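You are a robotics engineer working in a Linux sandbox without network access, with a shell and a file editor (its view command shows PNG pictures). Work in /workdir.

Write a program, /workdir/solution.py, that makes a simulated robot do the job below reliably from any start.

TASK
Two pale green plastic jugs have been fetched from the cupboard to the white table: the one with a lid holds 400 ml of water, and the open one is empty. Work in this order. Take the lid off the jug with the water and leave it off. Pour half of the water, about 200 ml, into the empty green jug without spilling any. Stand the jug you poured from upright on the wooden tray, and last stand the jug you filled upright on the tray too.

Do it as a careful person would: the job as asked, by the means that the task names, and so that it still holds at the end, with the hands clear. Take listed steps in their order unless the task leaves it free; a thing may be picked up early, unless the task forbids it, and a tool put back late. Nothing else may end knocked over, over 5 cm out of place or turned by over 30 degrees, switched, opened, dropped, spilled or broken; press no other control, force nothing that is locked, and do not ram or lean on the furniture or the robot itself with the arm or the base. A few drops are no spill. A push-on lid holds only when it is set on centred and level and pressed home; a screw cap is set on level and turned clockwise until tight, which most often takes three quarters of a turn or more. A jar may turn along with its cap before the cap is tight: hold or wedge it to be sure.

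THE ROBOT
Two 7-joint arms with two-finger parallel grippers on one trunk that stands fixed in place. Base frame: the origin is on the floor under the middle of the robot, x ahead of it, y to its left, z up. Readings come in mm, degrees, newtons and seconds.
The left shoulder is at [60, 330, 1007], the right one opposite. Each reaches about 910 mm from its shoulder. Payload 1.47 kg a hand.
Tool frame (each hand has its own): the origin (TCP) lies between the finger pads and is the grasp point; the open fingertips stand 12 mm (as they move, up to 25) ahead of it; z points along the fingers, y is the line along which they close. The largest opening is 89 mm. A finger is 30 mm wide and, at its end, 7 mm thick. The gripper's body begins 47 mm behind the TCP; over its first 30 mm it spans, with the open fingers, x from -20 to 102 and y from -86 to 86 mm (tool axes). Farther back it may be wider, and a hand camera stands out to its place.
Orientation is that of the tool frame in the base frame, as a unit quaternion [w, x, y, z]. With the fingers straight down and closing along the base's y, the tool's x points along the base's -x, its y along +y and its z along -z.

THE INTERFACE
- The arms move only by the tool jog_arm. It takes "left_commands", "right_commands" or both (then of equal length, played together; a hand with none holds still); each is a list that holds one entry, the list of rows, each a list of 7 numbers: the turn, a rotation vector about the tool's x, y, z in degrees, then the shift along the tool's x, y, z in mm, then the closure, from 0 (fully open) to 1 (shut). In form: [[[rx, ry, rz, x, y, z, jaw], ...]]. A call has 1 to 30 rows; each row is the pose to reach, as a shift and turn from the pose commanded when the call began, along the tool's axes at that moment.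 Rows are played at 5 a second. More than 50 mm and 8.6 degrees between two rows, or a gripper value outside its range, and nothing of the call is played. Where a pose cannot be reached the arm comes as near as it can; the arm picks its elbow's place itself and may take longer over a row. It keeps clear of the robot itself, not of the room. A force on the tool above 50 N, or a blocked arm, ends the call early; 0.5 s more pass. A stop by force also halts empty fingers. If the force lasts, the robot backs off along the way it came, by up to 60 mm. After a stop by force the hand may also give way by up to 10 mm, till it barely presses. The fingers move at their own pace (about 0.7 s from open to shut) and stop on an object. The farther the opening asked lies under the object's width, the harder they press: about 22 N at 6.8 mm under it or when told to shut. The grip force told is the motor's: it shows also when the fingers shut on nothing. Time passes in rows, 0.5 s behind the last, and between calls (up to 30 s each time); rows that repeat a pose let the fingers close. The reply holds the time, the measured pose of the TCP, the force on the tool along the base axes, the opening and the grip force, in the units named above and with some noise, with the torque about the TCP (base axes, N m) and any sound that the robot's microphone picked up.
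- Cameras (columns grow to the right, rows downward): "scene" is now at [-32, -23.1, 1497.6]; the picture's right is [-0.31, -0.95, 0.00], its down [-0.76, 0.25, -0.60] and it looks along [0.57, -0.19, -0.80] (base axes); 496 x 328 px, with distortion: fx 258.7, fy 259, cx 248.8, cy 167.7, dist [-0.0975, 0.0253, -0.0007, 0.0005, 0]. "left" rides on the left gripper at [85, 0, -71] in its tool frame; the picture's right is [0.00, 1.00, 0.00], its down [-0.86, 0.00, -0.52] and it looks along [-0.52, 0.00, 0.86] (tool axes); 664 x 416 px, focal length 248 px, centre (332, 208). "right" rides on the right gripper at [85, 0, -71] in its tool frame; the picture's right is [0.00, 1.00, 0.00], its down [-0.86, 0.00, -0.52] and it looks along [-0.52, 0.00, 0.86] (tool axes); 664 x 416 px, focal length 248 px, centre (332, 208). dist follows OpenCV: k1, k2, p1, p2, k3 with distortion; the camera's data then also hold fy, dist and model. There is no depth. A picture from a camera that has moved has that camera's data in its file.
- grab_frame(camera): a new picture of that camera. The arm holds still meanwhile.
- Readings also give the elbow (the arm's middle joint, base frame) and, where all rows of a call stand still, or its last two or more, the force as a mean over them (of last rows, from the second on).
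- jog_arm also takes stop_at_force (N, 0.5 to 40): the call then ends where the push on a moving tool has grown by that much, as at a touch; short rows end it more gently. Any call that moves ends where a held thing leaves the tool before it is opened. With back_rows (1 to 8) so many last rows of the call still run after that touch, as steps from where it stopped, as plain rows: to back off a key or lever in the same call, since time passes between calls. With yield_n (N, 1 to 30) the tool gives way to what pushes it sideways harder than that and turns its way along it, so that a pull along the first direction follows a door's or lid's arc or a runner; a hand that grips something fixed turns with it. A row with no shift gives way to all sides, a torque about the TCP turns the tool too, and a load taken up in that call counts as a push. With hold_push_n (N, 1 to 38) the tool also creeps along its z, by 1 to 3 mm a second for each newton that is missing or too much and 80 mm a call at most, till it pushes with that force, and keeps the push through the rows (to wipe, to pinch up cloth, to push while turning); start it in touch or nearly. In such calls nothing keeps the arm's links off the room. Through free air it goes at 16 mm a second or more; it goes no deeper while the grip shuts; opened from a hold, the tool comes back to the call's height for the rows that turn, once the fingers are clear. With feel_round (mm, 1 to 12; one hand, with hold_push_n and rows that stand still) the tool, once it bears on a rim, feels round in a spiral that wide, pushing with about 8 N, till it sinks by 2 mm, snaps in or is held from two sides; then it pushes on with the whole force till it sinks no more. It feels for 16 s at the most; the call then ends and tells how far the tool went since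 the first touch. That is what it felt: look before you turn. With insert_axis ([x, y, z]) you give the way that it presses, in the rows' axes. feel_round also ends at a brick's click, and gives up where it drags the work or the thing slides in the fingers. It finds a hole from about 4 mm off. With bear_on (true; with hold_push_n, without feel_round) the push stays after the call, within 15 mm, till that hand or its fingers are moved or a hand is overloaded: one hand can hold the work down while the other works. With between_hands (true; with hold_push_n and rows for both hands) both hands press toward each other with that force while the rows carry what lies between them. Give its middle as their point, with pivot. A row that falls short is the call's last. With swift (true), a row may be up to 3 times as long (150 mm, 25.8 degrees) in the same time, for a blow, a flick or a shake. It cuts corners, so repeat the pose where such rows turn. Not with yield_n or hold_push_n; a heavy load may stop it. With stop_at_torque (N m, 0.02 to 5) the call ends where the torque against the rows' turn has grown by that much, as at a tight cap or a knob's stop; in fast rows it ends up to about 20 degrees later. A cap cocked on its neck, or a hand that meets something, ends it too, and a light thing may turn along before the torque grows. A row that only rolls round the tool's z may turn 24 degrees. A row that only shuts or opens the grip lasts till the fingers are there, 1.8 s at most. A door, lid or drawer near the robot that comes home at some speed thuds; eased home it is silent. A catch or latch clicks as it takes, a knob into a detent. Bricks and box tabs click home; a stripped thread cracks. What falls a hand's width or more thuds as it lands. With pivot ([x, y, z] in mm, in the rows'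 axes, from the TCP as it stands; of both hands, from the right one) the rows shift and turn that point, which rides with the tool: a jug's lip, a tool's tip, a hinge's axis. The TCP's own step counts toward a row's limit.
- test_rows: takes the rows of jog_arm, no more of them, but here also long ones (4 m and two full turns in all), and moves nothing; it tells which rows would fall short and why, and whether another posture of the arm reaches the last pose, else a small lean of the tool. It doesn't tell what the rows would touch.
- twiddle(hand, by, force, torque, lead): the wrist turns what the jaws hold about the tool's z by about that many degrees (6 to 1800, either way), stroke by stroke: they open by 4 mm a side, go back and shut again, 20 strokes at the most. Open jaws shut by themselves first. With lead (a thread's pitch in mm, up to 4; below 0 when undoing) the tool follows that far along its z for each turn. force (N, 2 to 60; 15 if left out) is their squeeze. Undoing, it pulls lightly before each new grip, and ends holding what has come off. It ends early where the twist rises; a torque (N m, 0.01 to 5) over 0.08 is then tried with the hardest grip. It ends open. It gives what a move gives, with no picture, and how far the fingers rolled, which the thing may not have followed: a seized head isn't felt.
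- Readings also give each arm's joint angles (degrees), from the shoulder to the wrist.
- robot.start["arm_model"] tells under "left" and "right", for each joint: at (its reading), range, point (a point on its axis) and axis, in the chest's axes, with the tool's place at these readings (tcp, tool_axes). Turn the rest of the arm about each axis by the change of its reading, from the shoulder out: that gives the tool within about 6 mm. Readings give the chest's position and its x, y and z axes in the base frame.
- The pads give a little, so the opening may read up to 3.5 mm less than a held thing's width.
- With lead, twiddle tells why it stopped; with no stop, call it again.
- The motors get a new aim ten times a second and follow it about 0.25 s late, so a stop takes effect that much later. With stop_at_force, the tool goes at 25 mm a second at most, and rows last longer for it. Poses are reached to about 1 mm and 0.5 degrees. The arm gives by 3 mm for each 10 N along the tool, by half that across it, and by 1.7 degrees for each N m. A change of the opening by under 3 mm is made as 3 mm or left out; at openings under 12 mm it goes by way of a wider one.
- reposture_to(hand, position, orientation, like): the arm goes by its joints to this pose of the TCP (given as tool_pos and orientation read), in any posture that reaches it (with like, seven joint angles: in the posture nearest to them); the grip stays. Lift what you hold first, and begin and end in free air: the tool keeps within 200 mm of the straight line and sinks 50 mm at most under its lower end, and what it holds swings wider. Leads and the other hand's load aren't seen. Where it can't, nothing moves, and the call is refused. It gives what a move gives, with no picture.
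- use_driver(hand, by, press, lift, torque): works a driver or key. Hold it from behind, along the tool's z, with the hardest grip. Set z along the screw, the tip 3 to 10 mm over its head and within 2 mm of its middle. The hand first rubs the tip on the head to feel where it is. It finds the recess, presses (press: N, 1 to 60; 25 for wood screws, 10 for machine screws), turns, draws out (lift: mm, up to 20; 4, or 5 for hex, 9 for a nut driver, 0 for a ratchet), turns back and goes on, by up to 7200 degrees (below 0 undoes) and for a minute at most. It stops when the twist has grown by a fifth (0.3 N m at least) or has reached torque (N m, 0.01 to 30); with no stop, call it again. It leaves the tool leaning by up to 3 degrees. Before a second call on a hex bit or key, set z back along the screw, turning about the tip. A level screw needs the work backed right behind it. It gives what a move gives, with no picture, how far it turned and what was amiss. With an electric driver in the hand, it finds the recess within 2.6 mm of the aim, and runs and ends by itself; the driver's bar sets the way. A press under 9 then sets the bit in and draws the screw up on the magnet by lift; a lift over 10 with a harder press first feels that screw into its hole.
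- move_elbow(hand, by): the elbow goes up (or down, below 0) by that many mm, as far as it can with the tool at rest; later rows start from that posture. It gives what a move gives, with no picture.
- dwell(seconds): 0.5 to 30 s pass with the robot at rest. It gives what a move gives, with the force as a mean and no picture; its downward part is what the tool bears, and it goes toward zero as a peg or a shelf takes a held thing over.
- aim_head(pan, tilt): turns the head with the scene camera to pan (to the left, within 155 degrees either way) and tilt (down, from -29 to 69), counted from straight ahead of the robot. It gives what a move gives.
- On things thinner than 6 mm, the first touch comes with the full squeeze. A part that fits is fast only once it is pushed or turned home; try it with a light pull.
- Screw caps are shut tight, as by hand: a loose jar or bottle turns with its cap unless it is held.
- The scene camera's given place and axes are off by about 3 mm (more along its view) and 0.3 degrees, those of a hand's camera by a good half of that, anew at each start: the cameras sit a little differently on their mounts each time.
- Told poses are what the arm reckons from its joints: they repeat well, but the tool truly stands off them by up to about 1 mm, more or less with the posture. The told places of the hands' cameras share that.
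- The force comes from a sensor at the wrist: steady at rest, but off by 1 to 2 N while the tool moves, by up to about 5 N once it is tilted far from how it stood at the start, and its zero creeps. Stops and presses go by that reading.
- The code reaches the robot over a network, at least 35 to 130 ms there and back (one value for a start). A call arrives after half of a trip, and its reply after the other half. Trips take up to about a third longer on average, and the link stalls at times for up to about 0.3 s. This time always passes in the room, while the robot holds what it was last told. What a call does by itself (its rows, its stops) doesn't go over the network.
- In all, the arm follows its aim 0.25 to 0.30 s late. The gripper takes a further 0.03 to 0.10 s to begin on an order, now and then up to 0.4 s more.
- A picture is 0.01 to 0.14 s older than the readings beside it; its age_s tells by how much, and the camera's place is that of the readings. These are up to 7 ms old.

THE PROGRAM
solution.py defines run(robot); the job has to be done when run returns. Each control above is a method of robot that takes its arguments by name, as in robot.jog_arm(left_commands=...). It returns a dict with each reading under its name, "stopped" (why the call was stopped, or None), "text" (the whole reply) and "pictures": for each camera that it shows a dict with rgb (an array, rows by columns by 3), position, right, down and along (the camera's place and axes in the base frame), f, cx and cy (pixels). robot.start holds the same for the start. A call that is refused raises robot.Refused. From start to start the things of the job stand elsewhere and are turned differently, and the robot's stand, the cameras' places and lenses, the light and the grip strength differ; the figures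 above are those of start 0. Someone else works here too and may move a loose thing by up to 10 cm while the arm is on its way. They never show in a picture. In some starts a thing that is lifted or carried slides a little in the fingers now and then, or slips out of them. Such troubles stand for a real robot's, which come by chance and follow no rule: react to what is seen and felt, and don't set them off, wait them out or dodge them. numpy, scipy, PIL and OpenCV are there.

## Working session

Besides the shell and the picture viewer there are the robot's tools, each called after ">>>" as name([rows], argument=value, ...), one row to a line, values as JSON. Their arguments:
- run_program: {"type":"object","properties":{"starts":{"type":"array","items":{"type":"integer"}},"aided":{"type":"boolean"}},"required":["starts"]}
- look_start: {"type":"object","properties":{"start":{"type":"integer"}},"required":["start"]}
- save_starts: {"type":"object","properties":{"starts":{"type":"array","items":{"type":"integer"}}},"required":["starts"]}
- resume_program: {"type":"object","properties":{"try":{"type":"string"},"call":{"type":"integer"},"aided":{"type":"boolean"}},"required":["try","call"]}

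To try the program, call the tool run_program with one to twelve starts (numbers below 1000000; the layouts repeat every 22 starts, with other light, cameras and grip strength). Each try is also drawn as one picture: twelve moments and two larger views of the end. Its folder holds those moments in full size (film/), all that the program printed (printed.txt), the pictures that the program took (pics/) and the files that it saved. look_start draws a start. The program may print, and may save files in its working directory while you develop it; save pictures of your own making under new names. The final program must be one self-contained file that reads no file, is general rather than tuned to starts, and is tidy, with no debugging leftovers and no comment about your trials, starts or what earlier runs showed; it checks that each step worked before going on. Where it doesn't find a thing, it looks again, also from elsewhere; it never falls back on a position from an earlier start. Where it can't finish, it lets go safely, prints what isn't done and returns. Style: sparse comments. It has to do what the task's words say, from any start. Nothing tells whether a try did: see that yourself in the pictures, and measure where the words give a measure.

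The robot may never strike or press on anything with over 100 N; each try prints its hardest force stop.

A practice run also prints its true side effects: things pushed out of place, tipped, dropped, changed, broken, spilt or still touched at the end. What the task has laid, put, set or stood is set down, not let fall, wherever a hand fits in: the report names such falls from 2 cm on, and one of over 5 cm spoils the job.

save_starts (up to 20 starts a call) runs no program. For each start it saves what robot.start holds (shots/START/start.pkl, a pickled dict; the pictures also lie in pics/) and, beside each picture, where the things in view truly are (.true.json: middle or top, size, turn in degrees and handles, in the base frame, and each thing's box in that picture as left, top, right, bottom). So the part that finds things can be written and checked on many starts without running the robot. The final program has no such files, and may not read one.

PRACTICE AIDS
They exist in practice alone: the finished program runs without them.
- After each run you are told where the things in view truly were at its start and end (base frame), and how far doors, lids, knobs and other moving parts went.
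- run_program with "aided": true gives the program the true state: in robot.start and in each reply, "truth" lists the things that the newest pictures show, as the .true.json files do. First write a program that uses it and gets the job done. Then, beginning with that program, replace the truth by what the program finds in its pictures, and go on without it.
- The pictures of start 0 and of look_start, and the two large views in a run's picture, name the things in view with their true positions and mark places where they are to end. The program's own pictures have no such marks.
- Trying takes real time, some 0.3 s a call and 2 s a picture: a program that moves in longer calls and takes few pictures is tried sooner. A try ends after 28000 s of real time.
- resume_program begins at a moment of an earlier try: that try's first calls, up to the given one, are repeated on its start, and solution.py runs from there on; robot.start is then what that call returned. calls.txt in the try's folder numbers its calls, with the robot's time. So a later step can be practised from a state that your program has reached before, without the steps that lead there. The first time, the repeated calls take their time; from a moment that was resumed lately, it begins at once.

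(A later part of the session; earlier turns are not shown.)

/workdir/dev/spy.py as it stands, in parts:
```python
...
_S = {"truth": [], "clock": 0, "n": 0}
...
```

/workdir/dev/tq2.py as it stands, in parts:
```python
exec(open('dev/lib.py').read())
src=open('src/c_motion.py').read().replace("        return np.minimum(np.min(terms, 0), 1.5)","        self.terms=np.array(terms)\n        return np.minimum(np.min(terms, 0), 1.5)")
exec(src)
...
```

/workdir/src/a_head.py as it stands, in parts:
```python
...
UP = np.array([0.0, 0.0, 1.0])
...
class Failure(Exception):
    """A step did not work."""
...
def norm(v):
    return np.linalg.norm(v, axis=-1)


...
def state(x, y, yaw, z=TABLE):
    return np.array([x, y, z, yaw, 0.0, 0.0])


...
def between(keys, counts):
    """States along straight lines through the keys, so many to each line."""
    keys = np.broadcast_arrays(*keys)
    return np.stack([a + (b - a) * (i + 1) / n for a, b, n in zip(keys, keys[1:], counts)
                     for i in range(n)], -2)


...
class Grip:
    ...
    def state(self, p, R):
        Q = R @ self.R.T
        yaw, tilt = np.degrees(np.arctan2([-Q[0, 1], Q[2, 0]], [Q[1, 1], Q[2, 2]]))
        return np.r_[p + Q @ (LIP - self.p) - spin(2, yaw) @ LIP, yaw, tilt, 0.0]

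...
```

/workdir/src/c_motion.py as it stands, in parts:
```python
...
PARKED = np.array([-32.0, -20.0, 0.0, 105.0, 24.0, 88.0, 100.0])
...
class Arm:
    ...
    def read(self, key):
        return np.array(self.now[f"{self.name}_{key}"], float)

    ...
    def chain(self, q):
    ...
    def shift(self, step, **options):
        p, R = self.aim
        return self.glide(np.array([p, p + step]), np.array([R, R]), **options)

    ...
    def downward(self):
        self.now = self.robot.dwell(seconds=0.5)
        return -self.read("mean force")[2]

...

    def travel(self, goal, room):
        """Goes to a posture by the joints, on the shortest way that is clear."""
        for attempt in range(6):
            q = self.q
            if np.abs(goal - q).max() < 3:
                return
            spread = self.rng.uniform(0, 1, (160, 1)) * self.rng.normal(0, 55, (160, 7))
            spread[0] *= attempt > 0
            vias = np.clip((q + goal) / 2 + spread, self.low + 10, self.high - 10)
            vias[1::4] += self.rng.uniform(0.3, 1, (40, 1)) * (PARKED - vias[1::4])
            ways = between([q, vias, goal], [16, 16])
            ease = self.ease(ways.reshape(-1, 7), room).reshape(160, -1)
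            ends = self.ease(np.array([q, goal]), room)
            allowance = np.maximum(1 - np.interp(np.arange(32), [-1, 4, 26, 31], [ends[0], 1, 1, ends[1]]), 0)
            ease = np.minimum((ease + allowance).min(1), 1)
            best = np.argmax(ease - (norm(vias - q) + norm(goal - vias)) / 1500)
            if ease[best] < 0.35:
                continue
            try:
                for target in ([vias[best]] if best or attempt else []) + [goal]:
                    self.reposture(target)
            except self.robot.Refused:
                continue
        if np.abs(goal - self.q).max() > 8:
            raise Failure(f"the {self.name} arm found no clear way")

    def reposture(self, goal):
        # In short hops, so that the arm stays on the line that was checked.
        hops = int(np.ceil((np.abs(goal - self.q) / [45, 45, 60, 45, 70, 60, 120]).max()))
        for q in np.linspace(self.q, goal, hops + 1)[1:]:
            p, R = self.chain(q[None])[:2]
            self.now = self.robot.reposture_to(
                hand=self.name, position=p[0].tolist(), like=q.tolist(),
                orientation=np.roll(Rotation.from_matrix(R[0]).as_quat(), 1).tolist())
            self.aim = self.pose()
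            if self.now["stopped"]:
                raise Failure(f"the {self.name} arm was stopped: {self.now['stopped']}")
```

```bash
cd /workdir; cat src/e_job.py; cat dev/spy.py; cat dev/build.sh
```

```text
# ---------------------------------------------------------------- the job

class Job:
    def __init__(self, robot):
        self.robot = robot
        self.arms = [Arm(robot, name) for name in ("left", "right")]
        self.things, self.full, self.empty, self.tray, self.free = [], None, None, None, None
        self.water, self.poured, self.lag = None, 0.0, POUR_LAG

    def other(self, arm):
        return self.arms[arm is self.arms[0]]

    def holder(self, thing):
        return next((arm for arm in self.arms if arm.held is thing), None)

    def room(self, arm, near=(), without=(), other=None):
        things = [t for t in self.things if t is not arm.held and t not in without]
        if other is None:
            other = self.other(arm).outline(load=self.other(arm).load)
        return Room(things, self.tray, other, near)

    def park(self, *arms):
        for arm in arms:
            arm.travel(PARKED, self.room(arm))

    # Looking.

    def look(self, *arms, scene=True):
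        views = []
        for name in [arm.name for arm in arms] + ["scene"] * scene:
            blockers = np.vstack([arm.outline()[:9 if arm.name == name else None] for arm in self.arms])
            views.append(View(self.robot.grab_frame(camera=name)["pictures"][name], blockers))
        return views

    def watch(self, arm, points, way=None):
        """Takes a free hand to where its camera sees the points, clear of the other arm's way."""
        worker = self.other(arm)
        track = np.vstack([worker.q] + ([] if way is None else [t[::2] for t in way.tracks.values()]))
        room = self.room(arm, other=worker.outline(track, worker.load))
        n, rng = 500, arm.rng
        slope = np.radians(rng.uniform(30, 62, (n, 1)))
        along = heading(rng.uniform(0, 360, n)) * np.cos(slope) - UP * np.sin(slope)
        R = frame(along, np.cross(along, UP)) @ spin(2, rng.uniform(-40, 40, n)) @ CAMERA_AXES.T
        eyes = points.mean(0) - along * rng.uniform(330, 470, (n, 1))
        pick, q, ease = arm.postures(eyes - R @ CAMERA, R, room, 80)
        there = way.tracks[next(iter(way.tracks))][-1] if way else worker.q
        sight = sight_gap(eyes[pick][:, None], points, worker.outline(there, worker.load)).min(1)
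        merit = np.minimum(ease, 1) + np.clip(sight / 60, -1, 0.5) - norm(q - arm.q) / 700
        best = np.argmax(np.where(ease > 0.7, merit, -99))
        arm.travel(q[best] if ease[best] > 0.7 else PARKED, self.room(arm))

    def survey(self):
        for attempt, pan in enumerate((-8, -25, 15, -8)):
            self.robot.aim_head(pan=pan, tilt=52)
            for arm in self.arms:
                if attempt:
                    self.watch(arm, np.array([[550.0, 200.0 if arm.name == "left" else -250.0, TABLE + 80]]))
            self.park(*self.arms * (not attempt))
            views = self.look(*self.arms)
            jugs = find_jugs(views, HANDLE_PARTS + BODY_PARTS, (560, -50), (300, 550), most=4)[:2]
            jugs.sort(key=lambda jug: lid_colour(views, jug[0]))
            tray = find_tray(views)
            if len(jugs) == 2 and tray is not None and lid_colour(views, jugs[1][0]) > LID_GREEN:
                self.empty, self.full = Thing("empty jug", jugs[0][0]), Thing("full jug", jugs[1][0], lid=True)
                self.things, self.tray, self.free = [self.full, self.empty], tray, find_free(views)
                self.locate(self.full, views)
                middle = (self.full.s + self.empty.s + tray) / 3
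                self.robot.aim_head(pan=float(azimuth(middle)), tilt=50)
                return
        raise Failure("the two jugs and the tray were not all seen")

    def locate(self, jug, views):
        """Looks for a standing jug around where it was; tells whether it was seen with its handle."""
        others = [t for t in self.things if t is not jug]
        found = find_jugs(views, jug.parts, jug.s[:2], (140, 140), jug.s[2], others, guess=[jug.s[:3]])
        if not found:
            return False
        s, sure = found[0]
        unmoved = norm(s[:2] - jug.s[:2]) < 10
        s[3] = jug.s[3] + wrap(s[3] - jug.s[3]) * (sure or not unmoved)
        jug.s = s
        return sure or unmoved

    def locate_tray(self, views):
        found = find_tray(views, self.tray)
        if found is not None:
            self.tray = found
        return found is not None

    def seek(self, locate, points, arms):
        """Looks until `locate` is satisfied, from other places too; gives the last views."""
        for attempt in range(4):
            views = self.look(*self.arms)
            if locate(views):
                return views
            for arm in arms:
                self.watch(arm, points + arm.rng.normal(0, 25, 3))
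        raise Failure("a thing is no longer in sight")

    def check_grip(self, arm, views):
        """Follows a slide of the held jug in the fingers."""
        others = [t for t in self.things if t is not arm.held]
        grip, support = fit_held(views, *arm.pose(), arm.grip, arm.held.parts, others)
        slid = norm(grip.p - arm.grip.p) > 3 or norm(turn_between(grip.R, arm.grip.R)) > 2.5
        if support > 0.5 and slid:
            arm.grip = grip
            arm.held.s = grip.state(*arm.aim)

    # Planning.

    def tray_places(self, jug):
        across, along = (a.ravel() for a in np.meshgrid(np.arange(-50, 51, 10), np.arange(-115, 116, 10)))
        local = np.column_stack([across, along, 0 * along])[np.abs(along) > 70]
        places = local @ spin(2, self.tray[3]).T + self.tray[:3]
        places[:, 2] = norm(np.abs(local) - [0, 100, 0]) / 400
        for other in self.things:
            if other is not jug:
                places = places[norm(places[:, :2] - other.s[:2]) > 145]
        return places

    def table_places(self, thing):
        places = np.column_stack([self.free[:, :2], np.maximum(100 - self.free[:, 2], 0) / 120])
        for other in self.things:
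            if other is not thing:
                apart = norm(places[:, :2] - other.s[:2])
                places[:, 2] += np.maximum(220 - apart, 0) / 250
                places = places[apart > 125]
        return places[places[:, 2] <= np.median(places[:, 2]) + 0.02]

    def plan_onward(self, search, jug, pour, other=None):
        """Adds the rest of the jug's way to a search: the pour if asked, and the tray."""
        arm, load = search.arm, search.grip.in_tool(jug.bulk)
        room = self.room(arm, without=[jug], other=other)
        if pour:
            search.pour(self.empty.s, room, self.room(arm, [self.empty], [jug], other), load)
        search.stand(self.tray_places(jug), TABLE + TRAY_FLOOR, room, load)
        return search

    def plan_lid(self, arm, s, holder, and_away=False):
        """The best way to pull the lid off a jug at s, and to set it on the table if asked."""
        room, lid = self.room(arm, near=[self.full], other=holder), Thing("lid", s, jug=False, lid=True)
        ways = []
        for yaw in (0.0, 180.0):
            search = Search.reaching(arm, Grip.on_tab(yaw), np.tile(s, (60, 1)), room, 25)
            if and_away:
                search.go("pull", [moved(search.s, up=LID_PULL)], [1], room)
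                search.stand(self.table_places(lid), TABLE - LID_FOOT, room, search.grip.in_tool(lid.bulk))
            ways += search.ways()
        return best_of(ways)

    def reach_handle(self, jug, states, arms):
        """Searches that take the handle of a jug at one of the states, by arm and side."""
        for arm in arms:
            room = self.room(arm, near=[jug], other=self.other(arm).outline(PARKED))
            for side in (1, -1):
                yield Search.reaching(arm, Grip.on_handle(side), states, room, max(len(states) // 3, 20))

    def plan_turn(self, jug, yaw):
        """The best way to swivel a jug on the spot."""
        ways, by = [], wrap(yaw - jug.s[3])
        for arm in self.arms:
            room = self.room(arm, near=[jug], other=self.other(arm).outline(PARKED))
            for grip in (Grip.on_bar(0.0), Grip.on_bar(180.0)):
                search = Search.reaching(arm, grip, np.tile(jug.s, (70, 1)), room, 30)
                search.select(np.repeat(np.arange(len(search.q)), 2))
                turn = np.resize([by, by - 360 * np.sign(by)], len(search.q))
                search.cost += np.abs(turn) / 1200
                search.go("turn", [moved(search.s, yaw=turn)], [14], room, grip.in_tool(HANDLE_BALLS))
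                search.leave(room)
                ways += search.ways()
        return best_of(ways)

    def plan_steadying(self, way):
        """The hold for taking the lid off: that of the way to pour, else one by the other hand."""
        s, holds = way.keys["in"][-1], [way]
        for search in self.reach_handle(self.full, np.tile(s, (50, 1)), [self.other(way.arm)]):
            for hold in search.ways():
                hold.ease, hold.cost = min(hold.ease, way.ease), way.cost + 0.2
                holds.append(hold)
        for hold in holds:
            lid = self.plan_lid(self.other(hold.arm), s, hold.arm.outline(hold.tracks["in"][-1]))
            hold.ease = min(hold.ease, lid.ease) if lid else 0
        return best_of(holds)

    def plan_taking(self, jug, pour, turning):
        """The best way to take a jug for what is left to do with it, after a turn if asked."""
        turns = self.arms[0].rng.uniform(-180, 180, 800) if turning else np.zeros(150)
        ways, best = [], None
        for search in self.reach_handle(jug, moved(jug.s, yaw=turns), self.arms):
            ways += self.plan_onward(search, jug, pour, self.other(search.arm).outline(PARKED)).ways(5)
        for way in sorted(ways, key=lambda way: -way.worth):
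            if best and best.worth >= way.worth - 0.15 * turning:
                break
            if jug.lid:
                way = self.plan_steadying(way)
            if way and turning:
                way.turn = self.plan_turn(jug, way.keys["in"][-1][3])
                way.ease = min(way.ease, way.turn.ease) if way.turn else 0
                way.cost += 0.15
            best = best_of([best, way])
        return best

    # Handling.

    def close_in(self, way, jug):
        """Brings the hand to its grip, looking at each station; False if the jug has been moved."""
        arm, grip, planned = way.arm, way.grip, way.keys["in"][-1]
        arm.open_to(grip.opening)
        arm.travel(way.start, self.room(arm))
        arm.grip = grip
        stations = grip.stations + [(0, 0)]
        for station, following in zip(stations, stations[1:]):
            for _ in range(4):
                expected = jug.s
                seen = self.locate(jug, self.look(arm, scene=station == stations[0]))
                if not seen or norm(jug.s[:2] - planned[:2]) > 25 or abs(wrap(jug.s[3] - planned[3])) > 15:
                    self.withdraw(arm)
                    return False
                if following != (0, 0) or norm(grip.tool(jug.s)[0] - grip.tool(expected)[0]) < 3:
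                    break
                arm.trace(grip, [moved(jug.s, *station)] * 2, speed=30)
            if following == (0, 0) and grip.width == HANDLE_THICK:
                arm.tare = arm.weigh(10)
            arm.trace(grip, [moved(jug.s, *station), moved(jug.s, *following)],
                      speed=30 if following == (0, 0) else 80)
        arm.open_to(0)
        if not arm.has(grip.width):
            raise Failure(f"the {arm.name} hand did not get its grip on the {jug.name}")
        return True

    def withdraw(self, arm):
        """Lets go, and backs away to the grip's first station."""
        grip, arm.held, arm.grip = arm.grip, None, None
        if grip is not None:
            arm.open_to(grip.opening)
            up, back = grip.stations[0]
            arm.shift(-back * arm.aim[1][:, 2], speed=50)
            arm.shift(up * UP)

    def refresh(self, jug):
        """With both hands clear, finds the jug again and notes what else has been moved."""
        self.park(*self.arms)
        views = self.seek(lambda views: self.locate(jug, views), ring(70, 110, 4) + jug.s[:3], self.arms)
        self.locate_tray(views)
        self.locate(self.empty if jug is self.full else self.full, views)
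        self.park(*self.arms)

    def take(self, jug, pour):
        """Takes a jug by its handle, after turning it where it stands awkwardly; gives the arm."""
        turned = False
        for attempt in range(6):
            if self.holder(jug):
                return self.holder(jug)
            self.refresh(jug)
            way = self.plan_taking(jug, pour, False)
            if way is None or (way.ease < 0.7 and not turned):
                way = best_of([way, self.plan_taking(jug, pour, True)])
            if way and way.turn:
                if not self.close_in(way.turn, jug):
                    continue
                arm, (first, last) = way.turn.arm, way.turn.keys["turn"]
                arm.held, turned = jug, True
                arm.trace(arm.grip, [jug.s, moved(jug.s, yaw=last[3] - first[3] - wrap(jug.s[3] - first[3]))])
                self.withdraw(arm)
                self.park(arm)
            if way and self.close_in(way, jug):
                way.arm.held = jug
        raise Failure(f"found no way to take the {jug.name}")

    def put_on_table(self, arm):
        thing, other = arm.held, self.other(arm)
        for attempt in range(3):
            search = Search.holding(arm)
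            search.stand(self.table_places(thing), TABLE - thing.foot, self.room(arm), arm.load)
            way = best_of(search.ways())
            if way:
                arm.trace(arm.grip, way.keys["to stand"])
                return self.set_down(arm, TABLE)
            self.withdraw(other)
            self.park(other)
        raise Failure(f"found no place for the {thing.name}")

    def set_down(self, arm, floor):
        """Lowers the held thing until it bears on what is under it, and lets go."""
        thing = arm.held
        floor -= thing.foot
        above = state(*thing.s[[0, 1, 3]], min(floor + 28, thing.s[2]))
        arm.trace(arm.grip, [thing.s, above], speed=70)
        hanging = arm.downward()
        while not arm.shift((floor - 8 - thing.s[2]) * UP, speed=5, stop_at_force=3.0):
            if hanging - arm.downward() > (1.8 if thing.jug else 0.8) or thing.s[2] < floor + 2:
                break
        else:
            if hanging - arm.downward() < 1.5:
                raise Failure(f"nothing was felt under the {thing.name}")
        thing.s = state(*thing.s[[0, 1, 3]], floor)
        self.withdraw(arm)

    def bring(self, arm, pour):
        """Carries the held jug up to the other jug or over the tray, and follows if that is moved."""
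        jug, leg = arm.held, "to pour" if pour else "to stand"
        for attempt in range(6):
            goal = self.empty.s if pour else self.tray
            way = best_of(self.plan_onward(Search.holding(arm), jug, pour).ways())
            keys = [] if way is None else [*way.keys[leg], *way.keys["pour" if pour else "down"]]
            if not keys or not arm.can_follow(*arm.grip.tool(between(keys, [6] * len(keys)))):
                self.park(self.other(arm))
                continue
            if pour:
                points = np.vstack([ring(50, 173, 4), ring(42, 20, 4)]) + goal[:3]
                way.tracks = {name: way.tracks[name] for name in (leg, "pour")}
            else:
                points = box(*TRAY_HALF, TRAY_SIDE, TRAY_SIDE)[::2] @ spin(2, goal[3]).T + goal[:3]
            self.watch(self.other(arm), points, way)
            arm.trace(arm.grip, way.keys[leg], speed=70)
            locate = (lambda views: self.locate(self.empty, views)) if pour else self.locate_tray
            self.check_grip(arm, self.seek(locate, points, [self.other(arm)]))
            if norm((self.empty.s if pour else self.tray)[:2] - goal[:2]) < 18:
                return
        raise Failure(f"found no way to carry the {jug.name}")

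    # The steps.

    def take_lid_off(self):
        jug = self.full
        holder = self.take(jug, pour=True)
        arm = self.other(holder)
        way = self.plan_lid(arm, jug.s, holder.outline(), True) or self.plan_lid(arm, jug.s, holder.outline())
        if way is None or not self.close_in(way, jug):
            raise Failure("found no way to the lid")
        arm.held = lid = Thing("lid", jug.s, jug=False, lid=True)
        before = arm.downward()
        arm.shift(LID_PULL * UP, speed=7)
        if arm.downward() - before > 6:
            raise Failure("the lid did not come off")
        jug.lid = False
        self.things.append(lid)
        self.put_on_table(arm)
        self.park(arm)
        if lid_colour(self.look(arm, holder), jug.s) > LID_GREEN:
            raise Failure("the lid is still on the jug")
        if holder.held:
            way = best_of(self.plan_onward(Search.holding(holder), jug, True).ways())
            if way is None or way.ease < 0.7:
                self.withdraw(holder)

    def tip(self, arm, tilt, rate):
        jug = arm.held
        path = pouring(self.empty.s, jug.s[3], np.linspace(jug.s[4], tilt, 40))
        if not arm.glide(*arm.grip.tool(path), speed=50, rate=rate):
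            raise Failure("the jug met something while it was tilted")

    def pour_half(self):
        arm = self.take(self.full, pour=True)
        if self.water is None:
            arm.shift(20 * UP, speed=30)
            self.water = (arm.weigh(10) - arm.tare) * ML_PER_NEWTON - JUG_GRAMS
        wanted = (self.water + STATED_ML) / 4
        self.bring(arm, pour=True)
        level = min(tilt_leaving(self.water) - 6, 54)
        self.tip(arm, level, 10)
        start = arm.weigh(16) * ML_PER_NEWTON + self.poured
        for share in (0.55, 1, 1, 1):
            if self.poured > wanted - 14:
                break
            if self.poured > share * wanted - 30 and share < 1:
                continue
            before = self.empty.s
            views = self.seek(lambda views: self.locate(self.empty, views),
                              ring(50, 173, 4) + before[:3], [self.other(arm)])
            self.check_grip(arm, views)
            if norm(self.empty.s[:2] - before[:2]) > 18:
                raise Failure("the empty jug was moved")
            self.tip(arm, level, 10)
            tilt = min(tilt_leaving(self.water - share * wanted) + self.lag, POUR_PATH[-1, 0])
            self.tip(arm, tilt_leaving(self.water - self.poured), 4)
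            self.tip(arm, tilt, 1.2)
            self.robot.dwell(seconds=7)
            self.tip(arm, level, 6)
            self.poured = start - arm.weigh(16) * ML_PER_NEWTON
            self.lag = tilt - tilt_leaving(self.water - self.poured)
        self.tip(arm, 0, 10)
        print(f"Poured about {self.poured:.0f} ml of {self.water:.0f} ml.")
        if self.poured < wanted - 35:
            raise Failure("too little water ran out")

    def stand_on_tray(self, jug):
        arm = self.take(jug, pour=False)
        self.bring(arm, pour=False)
        self.set_down(arm, TABLE + TRAY_FLOOR)
        self.park(arm, self.other(arm))
        views = self.seek(lambda views: self.locate(jug, views), ring(60, 110, 4) + jug.s[:3], self.arms)
        self.locate_tray(views)
        if (np.abs((jug.s[:3] - self.tray[:3]) @ spin(2, self.tray[3]))[:2] > TRAY_HALF - 50).any():
            raise Failure(f"the {jug.name} is not on the tray")


def run(robot):
    job = Job(robot)
    steps = [("find the jugs and the tray", job.survey),
             ("take the lid off", job.take_lid_off),
             ("pour half of the water", job.pour_half),
             ("stand the jug poured from on the tray", lambda: job.stand_on_tray(job.full)),
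             ("stand the filled jug on the tray", lambda: job.stand_on_tray(job.empty))]
    for name, step in steps:
        step()


# ======== DEV ========
import functools, time as _t
np.set_printoptions(precision=1, suppress=True, linewidth=200)
_S = {"truth": [], "clock": 0, "n": 0}

class _Spy:
    def __init__(s, r): s._r = r; s.start = r.start; s.Refused = r.Refused
    def __getattr__(s, name):
        f = getattr(s._r, name)
        def g(**kw):
            _S["n"] += 1
            try: out = f(**kw)
            except s.Refused as e:
                print("   REFUSED", name, str(e)[:200]); raise
            _S["clock"] = out.get("clock", _S["clock"])
            if out.get("truth"): _S["truth"] = out["truth"]
            if out.get("stopped"): print("   stop", _S["n"], name, out["stopped"][:150], out.get("left_contact_force"), out.get("right_contact_force"))
            snd = {k: v for k, v in out.items() if ("sound" in k or "heard" in k or "micro" in k) and v}
            if snd: print("   SOUND", _S["n"], snd)
            return out
        return g

def _tr(thing):
    J = [t for t in _S["truth"] if t["name"] == ("jug" if thing.jug else "jug lid")]
    if not J: return ""
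    p, Q = pose_of(thing.s); c = p + Q @ ([19.5, 0, 86.5] if thing.jug else [0, 0, 172.5])
    t = min(J, key=lambda t: norm(np.array(t["centre"]) - c))
    return f"err {c - t['centre']} yaw {wrap(thing.s[3] - t['yaw'] + 90):.0f} tilt {t['tilt']}"

def _wrap(cls, name, show):
    f = getattr(cls, name)
    @functools.wraps(f)
    def g(self, *a, **k):
        out = f(self, *a, **k)
        print(f"[{_S['n']} {_S['clock']:.0f}s] {name}:", show(self, out, *a, **k), flush=True)
        return out
    setattr(cls, name, g)

def _d(w): return "None" if w is None else f"{w.arm.name[0]}{int(np.sign(w.grip.R[1,2])):+d} e{w.ease:.2f} c{w.cost:.2f} {list(w.keys)} yaw {wrap(w.keys['in'][-1][3]):.0f}"
def _tt(j):
    t = [t for t in _S["truth"] if t["name"] == "tray"]
    return f"err {j.tray[:2] - t[0]['top'][:2]} {wrap(j.tray[3] - t[0]['yaw'] - 90):.0f}" if t else ""
_wrap(Job, "survey", lambda j, o: (j.full.s[[0, 1, 3]], _tr(j.full), j.empty.s[[0, 1, 3]], _tr(j.empty), j.tray[[0, 1, 3]], _tt(j), len(j.free)))
_wrap(Job, "locate", lambda j, o, jug, v: f"{jug.name} {o} {len(v)}v {jug.s[[0, 1, 3]]} {_tr(jug)}")
_wrap(Job, "locate_tray", lambda j, o, v: f"{o} {j.tray[[0, 1, 3]]} {_tt(j)}")
_wrap(Job, "plan_taking", lambda j, o, jug, p, t: f"{jug.name} turning {t} {_d(o)} turn {_d(o.turn) if o else None}")
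_wrap(Job, "close_in", lambda j, o, w, jug: f"{o} {_d(w)} gap {w.arm.read('finger_gap')} {w.arm.read('gripper_force')} F {w.arm.read('contact_force')}")
_wrap(Job, "check_grip", lambda j, o, a, v: f"{a.grip.p} {_S['fit']} {a.held.s} {_tr(a.held)}")
_wrap(Job, "set_down", lambda j, o, a, f: "")
_wrap(Job, "tip", lambda j, o, a, t, r: f"{t:.1f} poured {j.poured:.0f} of {j.water:.0f} lag {j.lag:.1f} q {a.q}")
_wrap(Job, "watch", lambda j, o, a, *r: f"{a.name} {a.pose()[0]}")
_wrap(Arm, "weigh", lambda a, o, n: f"{a.name} {o:.2f}")
_wrap(Arm, "downward", lambda a, o: f"{a.name} {o:.2f} z {a.held.s[2] if a.held else 0:.1f}")
_fh = fit_held
def fit_held(views, p, R, grip, *a):
    g, sup = _fh(views, p, R, grip, *a); _S["fit"] = f"fit {g.p - grip.p} {turn_between(grip.R, g.R)} sup {sup:.2f}"; return g, sup
_lc = lid_colour
def lid_colour(v, s):
    o = _lc(v, s); print(f"   lid_colour {o:.2f}"); return o
_run = run
def run(robot):
    _run(_Spy(robot))
#!/bin/bash
cd /workdir; cat src/*.py "$@" > solution.py; python3 -m py_compile solution.py && wc -l solution.py
```

```bash
cd /workdir; cat runs/016_start0/printed.txt | cut -c1-220 | tail -60; tail -50 runs/016_start0/calls.txt | cut -c1-260
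```

```text
   lid_colour 0.20
   lid_colour 0.08
   lid_colour 0.20
[9 16s] locate: full jug True 3v [ 581.5 -308.  -121. ] err [ 1.5  0.3 -0.5] yaw -1 tilt 0
[10 20s] survey: (array([ 581.5, -308. , -121. ]), 'err [ 1.5  0.3 -0.5] yaw -1 tilt 0', array([ 584.5, -117. ,   91. ]), 'err [ 0.2  1.5 -0.5] yaw 5 tilt 0', array([ 816., -153.,    1.]), 'err [-4.  5.] 1', 1676)
[13 20s] locate: full jug True 3v [ 581.5 -308.  -121.5] err [ 1.3  0.4 -0.5] yaw -2 tilt 0
[13 20s] locate_tray: True [ 816. -153.    1.] err [-4.  5.] 1
[13 20s] locate: empty jug True 3v [ 584.5 -117.    92. ] err [-0.2  1.5 -0.5] yaw 6 tilt 0
[13 20s] plan_taking: full jug turning False l+1 e0.71 c0.50 ['in'] yaw -122 turn None
[19 32s] locate: full jug True 2v [ 579.5 -305.5 -120. ] err [-0.2  2.6 -0.5] yaw 0 tilt 0
[21 35s] locate: full jug True 1v [ 578.5 -305.5 -118. ] err [-0.7  2.3 -0.5] yaw 2 tilt 0
[23 36s] locate: full jug True 1v [ 578.5 -306.5 -117.5] err [-0.5  1.2 -0.5] yaw 2 tilt 0
[33 51s] weigh: left -3.48
[35 54s] close_in: True l+1 e0.71 c0.50 ['in'] yaw -122 gap 8.9 21.7 F [-0.2  1.1  3.1]
[52 73s] locate: full jug True 2v [ 577.5 -306.5 -118. ] err [ 1.3 -0.7 -0.5] yaw -1 tilt 0
[54 75s] locate: full jug True 1v [ 577.  -307.  -117.5] err [ 1.  -1.3 -0.5] yaw -0 tilt 0
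[56 78s] close_in: True r+0 e0.74 c0.39 ['in', 'pull', 'to stand', 'down', 'out'] yaw -118 gap 10.5 21.5 F [-1.7  0.8  0.1]
[57 79s] downward: right -0.08 z 710.0
   SOUND 58 {'heard': 'pop'}
[60 89s] downward: right 0.26 z 760.0
[73 114s] downward: right 0.20 z 591.0
   stop 75 jog_arm stopped in row 12 (right hand): the force on the tool changed by as much as was asked; the commanded pose now lies on the row's line, as far along as  [0.1, 0.4, 1.3] [-0.1, -0.1, 0.3]
[76 122s] downward: right -0.32 z 565.2
   stop 77 jog_arm stopped in row 6 (right hand): the force on the tool changed by as much as was asked; the commanded pose now lies on the row's line, as far along as t [0.2, 0.2, 1.5] [-0.1, -0.5, 0.5]
[78 125s] downward: right -0.50 z 565.1
   stop 79 jog_arm stopped in row 5 (right hand): the force on the tool changed by as much as was asked; the commanded pose now lies on the row's line, as far along as t [0.0, 0.2, 1.4] [-0.2, -0.3, 0.3]
[80 128s] downward: right -0.32 z 565.1
   stop 81 jog_arm stopped in row 5 (right hand): the force on the tool changed by as much as was asked; the commanded pose now lies on the row's line, as far along as t [0.1, 0.4, 1.4] [-0.2, -0.2, 0.7]
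[82 130s] downward: right -0.61 z 565.1
[85 136s] set_down: 
   lid_colour 0.08
[94 141s] locate: full jug True 3v [ 578. -305. -118.] err [ 1.8  0.8 -0.5] yaw -1 tilt 0
[94 141s] locate_tray: True [ 816. -153.    1.] err [-4.  5.] 1
[94 141s] locate: empty jug True 3v [ 583.5 -116.    91. ] err [-0.8  2.5 -0.5] yaw 5 tilt 0
[94 141s] plan_taking: full jug turning False r+1 e0.57 c0.24 ['in', 'to pour', 'pour', 'to stand', 'down', 'out'] yaw -118 turn None
[94 141s] plan_taking: full jug turning True r+1 e0.87 c0.36 ['in', 'to pour', 'pour', 'to stand', 'down', 'out'] yaw -47 turn r+0 e1.00 c0.08 ['in', 'turn', 'out'] yaw -118
Traceback (most recent call last):
  File "solution.py", line 1359, in run
    _run(_Spy(robot))
    ~~~~^^^^^^^^^^^^^
  File "solution.py", line 1295, in run
    step()
    ~~~~^^
  File "solution.py", line 1243, in pour_half
    arm = self.take(self.full, pour=True)
  File "solution.py", line 1148, in take
    if not self.close_in(way.turn, jug):
           ~~~~~~~~~~~~~^^^^^^^^^^^^^^^
  File "solution.py", line 1331, in g
    out = f(self, *a, **k)
  File "solution.py", line 1098, in close_in
    arm.travel(way.start, self.room(arm))
    ~~~~~~~~~~^^^^^^^^^^^^^^^^^^^^^^^^^^^
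  File "solution.py", line 738, in travel
    raise Failure(f"the {self.name} arm found no clear way")
<run_path>.Failure: the right arm found no clear way
57 79.4 s dwell
58 83.6 s jog_arm
59 87.8 s jog_arm
60 88.8 s dwell
61 90.2 s jog_arm
62 92.4 s jog_arm
63 94.2 s jog_arm
64 95.7 s reposture_to
65 97.0 s reposture_to
66 98.9 s reposture_to
67 101.6 s reposture_to
68 103.2 s jog_arm
69 107.0 s jog_arm
70 109.6 s jog_arm
71 111.4 s jog_arm
72 113.0 s jog_arm
73 114.0 s dwell
74 118.4 s jog_arm
75 121.4 s jog_arm
76 122.5 s dwell
77 124.2 s jog_arm
78 125.2 s dwell
79 126.8 s jog_arm
80 127.9 s dwell
81 129.4 s jog_arm
82 130.5 s dwell
83 131.7 s jog_arm
84 134.5 s jog_arm
85 135.8 s jog_arm
86 137.9 s reposture_to
87 139.5 s reposture_to
88 140.7 s reposture_to
89 140.8 s grab_frame
90 140.9 s grab_frame
91 141.0 s grab_frame
92 141.1 s grab_frame
93 141.2 s grab_frame
94 141.3 s grab_frame
95 151.1 s jog_arm
96 153.3 s reposture_to
97 154.4 s reposture_to
98 155.3 s reposture_to
99 156.4 s reposture_to
100 157.3 s reposture_to
101 158.5 s reposture_to
102 159.3 s reposture_to
103 160.5 s reposture_to
104 161.6 s reposture_to
105 162.7 s reposture_to
106 163.6 s reposture_to
```

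```bash
cd /workdir; ls runs runs/016_start0; cat dev/lib.py; cat dev/tp.py
```

```text
runs:
003_start7
004_start7
005_start7
006_start7
007_start7
008_start7
009_start7
010_start7
011_start7
012_start3
013_start0
014_start0
015_start0
016_start0

runs/016_start0:
calls.txt
film
film.png
pics
printed.txt
solution.py
import pickle, json, time, sys, os, glob
exec(''.join(open(f).read() for f in sorted(glob.glob('src/*.py'))))
np.set_printoptions(precision=1,suppress=True,linewidth=190)
class R0:
    def __init__(s,i): s.start=pickle.load(open(f'shots/{i}/start.pkl','rb'))
def truth(i):
    T=json.load(open(f'shots/{i}/pics/000_scene.true.json'))['things']
    J=sorted([state(*(np.array(t['centre'])-19.5*heading(t['yaw']-90))[:2],wrap(t['yaw']-90)) for t in T if t['name']=='jug'],key=lambda s:s[1])
    tr=[t for t in T if t['name']=='tray'][0]
    return J[0],J[1],state(*tr['top'][:2],wrap(tr['yaw']+90))
def setq(arm,q):
    p,R=arm.chain(np.array([q],float))[:2]
    arm.now=dict(arm.now); arm.now[arm.name+'_joint angles']=list(q); arm.now[arm.name+'_tool_pos']=p[0]
    arm.now[arm.name+'_orientation']=np.roll(Rotation.from_matrix(R[0]).as_quat(),1); arm.aim=arm.pose()
def load(png):
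    c=json.load(open(png[:-4]+'.json')); c['rgb']=cv2.imread(png)[...,::-1].copy(); return c
def overlay(v,parts,p,R,base=None,col=(0,0,255)):
    im=np.ascontiguousarray(np.clip(v.cam['rgb'][...,::-1]*(220/np.percentile(v.cam['rgb'],97)),0,255).astype(np.uint8)) if base is None else base
    m=np.zeros(im.shape[:2],np.uint8)
    for part in parts: Outline.fill(m,v.project(part@R.T+p),1)
    im[m>cv2.erode(m,None)]=col
    return im
def gray(x): return cv2.cvtColor((np.clip(x,0,1)*255).astype(np.uint8),cv2.COLOR_GRAY2BGR)
exec(open('dev/lib.py').read())
def d(w): return 'None' if w is None else f"{w.arm.name[0]}{int(np.sign(w.grip.R[1,2])):+d}{'' if 'down' in w.keys else '*'} e{w.ease:.2f}"+(f" T({d(w.turn)} to {wrap(w.keys['in'][-1][3]):.0f})" if w.turn else '')
def plan(job,jug,pour):
    w=job.plan_taking(jug,pour,False)
    if w is None or w.ease<0.7: w=best_of([w,job.plan_taking(jug,pour,True)])
    return w
for i in map(int,sys.argv[1:]):
    r=R0(i%22); job=Job(r); A,B,T=truth(i%22)
    if i>=22:
        rng=np.random.default_rng(i); A[3],B[3]=rng.uniform(-180,180,2)
        for _ in range(100):
            k=rng.integers(3); S=[A.copy(),B.copy(),T.copy()]; S[k][:3]+=heading(rng.uniform(0,360))*rng.uniform(40,100)
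            if norm(S[0][:2]-S[1][:2])>175 and max(S[0][0],S[1][0])<S[2][0]-205 and min(S[0][0],S[1][0])>385: A,B,T=S; break
    job.full,job.empty=Thing('full',A,lid=True),Thing('empty',B); job.things=[job.full,job.empty]; job.tray=T
    V=[View(r.start['pictures'][c],np.vstack([a.outline()[:9 if a.name==c else None] for a in job.arms])) for c in ('scene','left','right')]
    job.free=find_free(V)
    for a in job.arms: setq(a,PARKED)
    t=time.time(); out=[f'{i} A {A[[0,1,3]].round()} B {B[[0,1,3]].round()}']
    w=plan(job,job.full,True); out.append(d(w))
    if w is not None:
        job.full.s=w.keys['in'][-1]; setq(w.arm,w.tracks['in'][-1])
        l=job.plan_lid(job.other(w.arm),job.full.s,w.arm.outline(),True); out.append('lid '+d(l))
        job.full.lid=False
        if l is not None: job.things.append(Thing('lid',l.keys['down'][-1],False,True))
        setq(w.arm,PARKED)
        if 'down' not in w.keys: w=plan(job,job.full,True); out.append('re '+d(w))
    if w is not None:
        out.append(f"pour {wrap(w.keys['pour'][-1][3]):.0f} at {(w.keys['down'][-1][:2]-T[:2]).round()}")
        job.full.s=w.keys['down'][-1]
        out.append('B '+d(plan(job,job.empty,False)))
    print(*out,f'{time.time()-t:.0f}s',sep=' | ',flush=True)
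```

```bash
cd /workdir; python3 - <<'E'
import re
s=open('dev/spy.py').read()
s=s.replace('''            snd = {''','''            if name == "reposture_to":
                d = np.array(out[kw["hand"] + "_joint angles"]) - kw["like"]
                if np.abs(d).max() > 4: print("   repost", _S["n"], kw["hand"], np.array(kw["like"]), "off", d)
            snd = {''')
open('dev/spy.py','w').write(s)

s=open('src/c_motion.py').read()
old=s[s.index("    def travel(self, goal, room):"):s.index("    def reposture(self, goal):")]
new='''    def travel(self, goal, room):
        """Goes to a posture by the joints, on the shortest way that is clear."""
        if np.abs(goal - self.q).max() < 8 and norm(self.chain(goal[None])[0] - self.aim[0]) < 10:
            return
        for attempt in range(6):
            q = self.q
            spread = self.rng.uniform(0, 1, (160, 1)) * self.rng.normal(0, 55, (160, 7))
            spread[0] *= attempt > 0
            vias = np.clip((q + goal) / 2 + spread, self.low + 10, self.high - 10)
            vias[1::4] += self.rng.uniform(0.3, 1, (40, 1)) * (PARKED - vias[1::4])
            ways = between([q, vias, goal], [16, 16])
            ease = self.ease(ways.reshape(-1, 7), room).reshape(160, -1)
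            ends = self.ease(np.array([q, goal]), room)
            allowance = np.maximum(1 - np.interp(np.arange(32), [-1, 4, 26, 31], [ends[0], 1, 1, ends[1]]), 0)
            ease = np.minimum((ease + allowance).min(1), 1)
            best = np.argmax(ease - (norm(vias - q) + norm(goal - vias)) / 1500)
            if ease[best] < 0.35:
                continue
            try:
                for target in ([vias[best]] if best or attempt else []) + [goal]:
                    self.reposture(target)
                return
            except self.robot.Refused:
                continue
        raise Failure(f"the {self.name} arm found no clear way")

'''
s=s.replace(old,new)
open('src/c_motion.py','w').write(s)

s=open('src/e_job.py').read()
old=s[s.index("        hanging = arm.downward()\n"):s.index("        thing.s = state(*thing.s[[0, 1, 3]], floor)")]
new='''        for _ in range(5):
            before = thing.s[2]
            if arm.shift((floor - 10 - before) * UP, speed=5, stop_at_force=3.0):
                raise Failure(f"nothing was felt under the {thing.name}")
            if before - thing.s[2] < 1:
                break
'''
s=s.replace(old,new)
open('src/e_job.py','w').write(s)
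E
dev/build.sh dev/spy.py
```

```text
1361 solution.py
```

>>> run_program(starts=[0], aided=true)

```text
start 0: the program ran to its end; ended at 451 s after 270 calls; force stops 0; side effects: none; picture: runs/017_start0/film.png
truly, at the start (base frame, mm): jug middle [570.0, -325.0, 797.0], turned -30.0 degrees; jug middle [584.0, -99.0, 797.0], turned 176.0 degrees; tray top [820.0, -158.0, 719.0], turned -90.0 degrees; jug lid middle [580.0, -308.0, 882.0], turned -30.0 degrees
truly, at the end (base frame, mm): jug middle [850.0, -253.0, 806.0], turned 32.0 degrees; jug middle [810.0, -75.0, 806.0], turned -151.0 degrees; tray top [820.0, -158.0, 719.0], turned -90.0 degrees
 117.5] fit [ 0. -1.  2.] [ 0.  -1.5  0. ] sup 0.82 [ 837.5 -238.6  799.   -56.4    0.     0. ] err [-0.7  1.1  3.5] yaw -0 tilt 2
   stop 210 jog_arm stopped in row 10 (right hand): the force on the tool changed by as much as was asked; the commanded pose now lies on the row's line, as far along as  [-1.8, -0.2, 2.7] [-0.2, -0.9, -0.9]
   stop 211 jog_arm stopped in row 6 (right hand): the force on the tool changed by as much as was asked; the commanded pose now lies on the row's line, as far along as t [-1.6, -0.1, 2.9] [0.2, -1.1, 0.8]
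[214 366s] set_down: 
[222 377s] locate: full jug True 3v [ 842.1 -236.   -59. ] err [ 2.1  0.3 -0.5] yaw -1 tilt 0
[222 377s] locate_tray: True [ 818. -154.    1.] err [-2.  4.] 1
[225 377s] locate: empty jug True 3v [ 582.5 -116.5   89.5] err [-1.3  2.  -0.5] yaw 4 tilt 0
[225 377s] locate_tray: True [ 818.5 -164.     0. ] err [-1.5 -6. ] 0
[225 377s] locate: full jug True 3v [ 842.1 -236.   -58. ] err [ 2.4  0.4 -0.5] yaw 0 tilt 0
[225 377s] plan_taking: empty jug turning False l-1 e0.99 c0.18 ['in', 'to stand', 'down', 'out'] yaw 90 turn None
[230 388s] locate: empty jug True 2v [ 582.  -119.    85.5] err [-0.5 -0.6 -0.5] yaw -0 tilt 0
[232 391s] locate: empty jug True 1v [ 580.  -116.5   86. ] err [-2.6  2.  -0.5] yaw 0 tilt 0
[234 393s] locate: empty jug True 1v [ 580.5 -116.5   85. ] err [-1.8  1.9 -0.5] yaw -1 tilt 0
[244 408s] weigh: left -2.75
[246 410s] close_in: True l-1 e0.99 c0.18 ['in', 'to stand', 'down', 'out'] yaw 90 gap 8.9 21.4 F [-1.4  0.   3. ]
   repost 249 right [ -2.7  66.9 -36.6  40.2  91.9  93.7 -90.4] off [-1.5 -0.7  5.1 -0.1 -4.2 -1.6 -0.1]
[249 417s] watch: right [ 801.3 -310.1  943.9]
[256 425s] locate_tray: True [ 819. -157.    0.] err [-1.  1.] 0
[256 425s] check_grip: [ 93.   10.6 124.5] fit [ 0.  -0.5  8. ] [ 0. -1.  0.] sup 0.88 [817.3 -89.7 791.2 119.3  -0.    0. ] err [-1.2 -0.6  1.7] yaw 0 tilt 1
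   stop 259 jog_arm stopped in row 12 (left hand): the force on the tool changed by as much as was asked; the commanded pose now lies on the row's line, as far along as t [-2.0, -0.9, 0.3] [-0.3, -0.8, 0.4]
   stop 260 jog_arm stopped in row 5 (left hand): the force on the tool changed by as much as was asked; the commanded pose now lies on the row's line, as far along as th [-1.9, -0.6, 1.7] [-0.4, -0.8, 0.3]
[263 441s] set_down: 
[270 451s] locate: empty jug True 3v [819.1 -90.3 116. ] err [ 0.6  2.2 -0.5] yaw -3 tilt 0
[270 451s] locate_tray: True [ 816.5 -153.     1. ] err [-3.5  5. ] 1
```

```bash
cd /workdir; cat runs/017_start0/printed.txt | cut -c1-230
```

```text
   lid_colour 0.20
   lid_colour 0.08
   lid_colour 0.20
[9 16s] locate: full jug True 3v [ 581.5 -308.  -121. ] err [ 1.5  0.3 -0.5] yaw -1 tilt 0
[10 19s] survey: (array([ 581.5, -308. , -121. ]), 'err [ 1.5  0.3 -0.5] yaw -1 tilt 0', array([ 584., -117.,   90.]), 'err [ 0.   1.5 -0.5] yaw 4 tilt 0', array([ 817., -153.,    1.]), 'err [-3.  5.] 1', 1683)
[13 19s] locate: full jug True 3v [ 581.5 -308.  -121.5] err [ 1.3  0.4 -0.5] yaw -2 tilt 0
[13 19s] locate_tray: True [ 817. -153.    1.] err [-3.  5.] 1
[13 19s] locate: empty jug True 3v [ 584. -117.   91.] err [-0.3  1.5 -0.5] yaw 5 tilt 0
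[13 19s] plan_taking: full jug turning False l+1 e0.71 c0.50 ['in'] yaw -122 turn None
   repost 15 left [-10.5   4.6  17.4  97.7 -25.9  76.8 101.3] off [-4.8  0.1  4.9 -0.1 -0.2  0.2 -0. ]
[19 32s] locate: full jug True 2v [ 579.  -305.  -119.5] err [-0.6  3.  -0.5] yaw 0 tilt 0
[21 36s] locate: full jug True 1v [ 578. -306. -117.] err [-0.9  1.6 -0.5] yaw 3 tilt 0
[23 38s] locate: full jug True 1v [ 579.  -306.5 -118. ] err [-0.2  1.3 -0.5] yaw 2 tilt 0
[33 53s] weigh: left -3.31
[35 56s] close_in: True l+1 e0.71 c0.50 ['in'] yaw -122 gap 8.9 22.2 F [0.8 0.2 3.5]
[40 62s] locate: full jug True 2v [ 575. -306. -118.] err [-1.2 -0.2 -0.5] yaw 0 tilt 0
[42 64s] locate: full jug True 1v [ 575.5 -306.  -117.5] err [-0.5 -0.3 -0.5] yaw 0 tilt 0
[44 68s] close_in: True r+0 e1.00 c0.42 ['in', 'pull', 'to stand', 'down', 'out'] yaw -118 gap 10.5 21.9 F [-0.5  0.5  0.1]
[45 69s] downward: right -0.07 z 710.0
   SOUND 46 {'heard': 'pop'}
[48 78s] downward: right 0.29 z 760.0
   stop 55 jog_arm stopped in row 11 (right hand): the force on the tool changed by as much as was asked; the commanded pose now lies on the row's line, as far along as  [-0.2, 0.8, 4.3] [0.1, 0.0, 0.0]
   stop 56 jog_arm stopped in row 5 (right hand): the force on the tool changed by as much as was asked; the commanded pose now lies on the row's line, as far along as t [0.3, 1.2, 4.2] [0.0, -0.2, 0.5]
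[59 100s] set_down: 
   lid_colour 0.06
[73 118s] locate: full jug True 3v [ 577.  -305.5 -118.5] err [ 0.7  0.4 -0.5] yaw -0 tilt 0
[73 118s] locate_tray: True [ 816. -154.    1.] err [-4.  4.] 1
[73 118s] locate: empty jug True 3v [ 584. -117.   91.] err [-0.3  1.5 -0.5] yaw 5 tilt 0
[73 118s] plan_taking: full jug turning False r+1 e0.58 c0.21 ['in', 'to pour', 'pour', 'to stand', 'down', 'out'] yaw -118 turn None
[73 118s] plan_taking: full jug turning True r+1 e1.00 c0.42 ['in', 'to pour', 'pour', 'to stand', 'down', 'out'] yaw -31 turn r+0 e1.00 c0.09 ['in', 'turn', 'out'] yaw -118
[77 128s] locate: full jug True 2v [ 577.5 -305.5 -118. ] err [ 1.3  0.3 -0.5] yaw 0 tilt 0
[79 130s] locate: full jug True 1v [ 578.  -304.5 -118. ] err [ 1.8  1.3 -0.5] yaw 0 tilt 0
[81 134s] close_in: True r+0 e1.00 c0.09 ['in', 'turn', 'out'] yaw -118 gap 25.7 21.7 F [-0.2 -0.1  0.1]
[91 155s] locate: full jug True 2v [ 578.5 -304.   -32. ] err [ 0.   0.7 -0.5] yaw 0 tilt 0
[93 158s] locate: full jug True 1v [ 579.  -306.   -30.5] err [ 0.8 -0.9 -0.5] yaw 2 tilt 0
[95 160s] locate: full jug True 1v [ 579.  -305.5  -30.5] err [ 0.8 -0.4 -0.5] yaw 2 tilt 0
[105 174s] weigh: right -0.39
[107 177s] close_in: True r+1 e1.00 c0.42 ['in', 'to pour', 'pour', 'to stand', 'down', 'out'] yaw -31 gap 8.9 21.6 F [-0.7 -0.8  0.4]
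[118 193s] weigh: right 4.33
[121 199s] watch: left [ 433.1 -117.3  987. ]
[128 207s] locate: empty jug True 3v [ 585.  -116.    87.5] err [ 1.9  2.5 -0.5] yaw 2 tilt 0
[128 207s] check_grip: [ 93.  -11.1 116.5] fit [ 0.   1.5 -1. ] [ 0.  -0.5  0. ] sup 0.85 [ 725.2 -173.2  790.   -21.7   -0.     0. ] err [-0.6  2.6  0.5] yaw 0 tilt 0
[129 214s] tip: 54.0 poured 0 of 407 lag 3.5 q [ -60.5   70.5   84.6  115.5    1.1   -2.5 -131. ]
[145 237s] weigh: right 4.25
[148 237s] locate: empty jug True 3v [ 584.  -116.5   87. ] err [ 1.   2.  -0.5] yaw 1 tilt 0
[148 237s] check_grip: [ 93.  -11.1 116.5] fit [ 0.  -0.5  0. ] [ 0. -1.  0.] sup 0.83 [ 655.  -143.8  748.7  -21.7   54.     0. ] err [ 0.8  2.7 -0.3] yaw 0 tilt 54
[149 239s] tip: 54.0 poured 0 of 407 lag 3.5 q [ -60.7   70.6   84.5  115.7   -0.1   -2.5 -130. ]
[150 242s] tip: 61.4 poured 0 of 407 lag 3.5 q [ -62.2   71.8   85.8  120.1   -4.    -7.6 -133.6]
[152 250s] tip: 69.6 poured 0 of 407 lag 3.5 q [ -63.4   73.2   86.5  124.1   -9.2  -12.4 -137.5]
[154 261s] tip: 54.0 poured 0 of 407 lag 3.5 q [ -60.7   70.5   84.2  115.6   -1.9   -2.2 -128.3]
[170 284s] weigh: right 2.91
[173 284s] locate: empty jug True 3v [ 585.  -116.5   88. ] err [ 1.7  2.  -0.5] yaw 2 tilt 0
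[173 284s] check_grip: [ 93.   -8.1 117.5] fit [0. 3. 1.] [0. 1. 0.] sup 0.75 [ 653.8 -147.3  748.   -22.5   54.     0. ] err [-2.7  0.5  2. ] yaw -1 tilt 53
[174 286s] tip: 54.0 poured 137 of 407 lag 2.4 q [ -60.4   70.6   84.7  115.5    2.2   -2.4 -132. ]
[175 290s] tip: 67.2 poured 137 of 407 lag 2.4 q [ -62.8   73.6   86.9  122.8   -5.5  -11.1 -138.7]
[176 296s] tip: 72.5 poured 137 of 407 lag 2.4 q [ -63.5   74.5   87.2  125.3   -9.1  -14.1 -141.4]
[178 307s] tip: 54.0 poured 137 of 407 lag 2.4 q [ -60.5   71.3   84.6  115.5   -0.3   -2.5 -130.1]
[194 330s] weigh: right 2.37
[195 336s] tip: 0.0 poured 192 of 407 lag 2.9 q [-38.3  72.4  62.8  70.3  15.4  41.2 -94. ]
Poured about 192 ml of 407 ml.
   repost 197 left [  1.5  -0.2  59.9 111.2 -76.6  56.9 112.2] off [ 6.8 -0.  -6.8  0.1 -0.  -0.2 -0.1]
[200 344s] watch: left [ 557.2 -217.4  993.9]
[207 349s] locate_tray: True [ 819.5 -157.     0. ] err [-0.5  1. ] 0
[207 349s] check_grip: [ 93.   -8.1 117.5] fit [ 0. -1.  2.] [ 0.  -1.5  0. ] sup 0.82 [ 837.5 -238.6  799.   -56.4    0.     0. ] err [-0.7  1.1  3.5] yaw -0 tilt 2
   stop 210 jog_arm stopped in row 10 (right hand): the force on the tool changed by as much as was asked; the commanded pose now lies on the row's line, as far along as  [-1.8, -0.2, 2.7] [-0.2, -0.9, -0.9]
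   stop 211 jog_arm stopped in row 6 (right hand): the force on the tool changed by as much as was asked; the commanded pose now lies on the row's line, as far along as t [-1.6, -0.1, 2.9] [0.2, -1.1, 0.8]
[214 366s] set_down: 
[222 377s] locate: full jug True 3v [ 842.1 -236.   -59. ] err [ 2.1  0.3 -0.5] yaw -1 tilt 0
[222 377s] locate_tray: True [ 818. -154.    1.] err [-2.  4.] 1
[225 377s] locate: empty jug True 3v [ 582.5 -116.5   89.5] err [-1.3  2.  -0.5] yaw 4 tilt 0
[225 377s] locate_tray: True [ 818.5 -164.     0. ] err [-1.5 -6. ] 0
[225 377s] locate: full jug True 3v [ 842.1 -236.   -58. ] err [ 2.4  0.4 -0.5] yaw 0 tilt 0
[225 377s] plan_taking: empty jug turning False l-1 e0.99 c0.18 ['in', 'to stand', 'down', 'out'] yaw 90 turn None
[230 388s] locate: empty jug True 2v [ 582.  -119.    85.5] err [-0.5 -0.6 -0.5] yaw -0 tilt 0
[232 391s] locate: empty jug True 1v [ 580.  -116.5   86. ] err [-2.6  2.  -0.5] yaw 0 tilt 0
[234 393s] locate: empty jug True 1v [ 580.5 -116.5   85. ] err [-1.8  1.9 -0.5] yaw -1 tilt 0
[244 408s] weigh: left -2.75
[246 410s] close_in: True l-1 e0.99 c0.18 ['in', 'to stand', 'down', 'out'] yaw 90 gap 8.9 21.4 F [-1.4  0.   3. ]
   repost 249 right [ -2.7  66.9 -36.6  40.2  91.9  93.7 -90.4] off [-1.5 -0.7  5.1 -0.1 -4.2 -1.6 -0.1]
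[249 417s] watch: right [ 801.3 -310.1  943.9]
[256 425s] locate_tray: True [ 819. -157.    0.] err [-1.  1.] 0
[256 425s] check_grip: [ 93.   10.6 124.5] fit [ 0.  -0.5  8. ] [ 0. -1.  0.] sup 0.88 [817.3 -89.7 791.2 119.3  -0.    0. ] err [-1.2 -0.6  1.7] yaw 0 tilt 1
   stop 259 jog_arm stopped in row 12 (left hand): the force on the tool changed by as much as was asked; the commanded pose now lies on the row's line, as far along as t [-2.0, -0.9, 0.3] [-0.3, -0.8, 0.4]
   stop 260 jog_arm stopped in row 5 (left hand): the force on the tool changed by as much as was asked; the commanded pose now lies on the row's line, as far along as th [-1.9, -0.6, 1.7] [-0.4, -0.8, 0.3]
[263 441s] set_down: 
[270 451s] locate: empty jug True 3v [819.1 -90.3 116. ] err [ 0.6  2.2 -0.5] yaw -3 tilt 0
[270 451s] locate_tray: True [ 816.5 -153.     1. ] err [-3.5  5. ] 1
```

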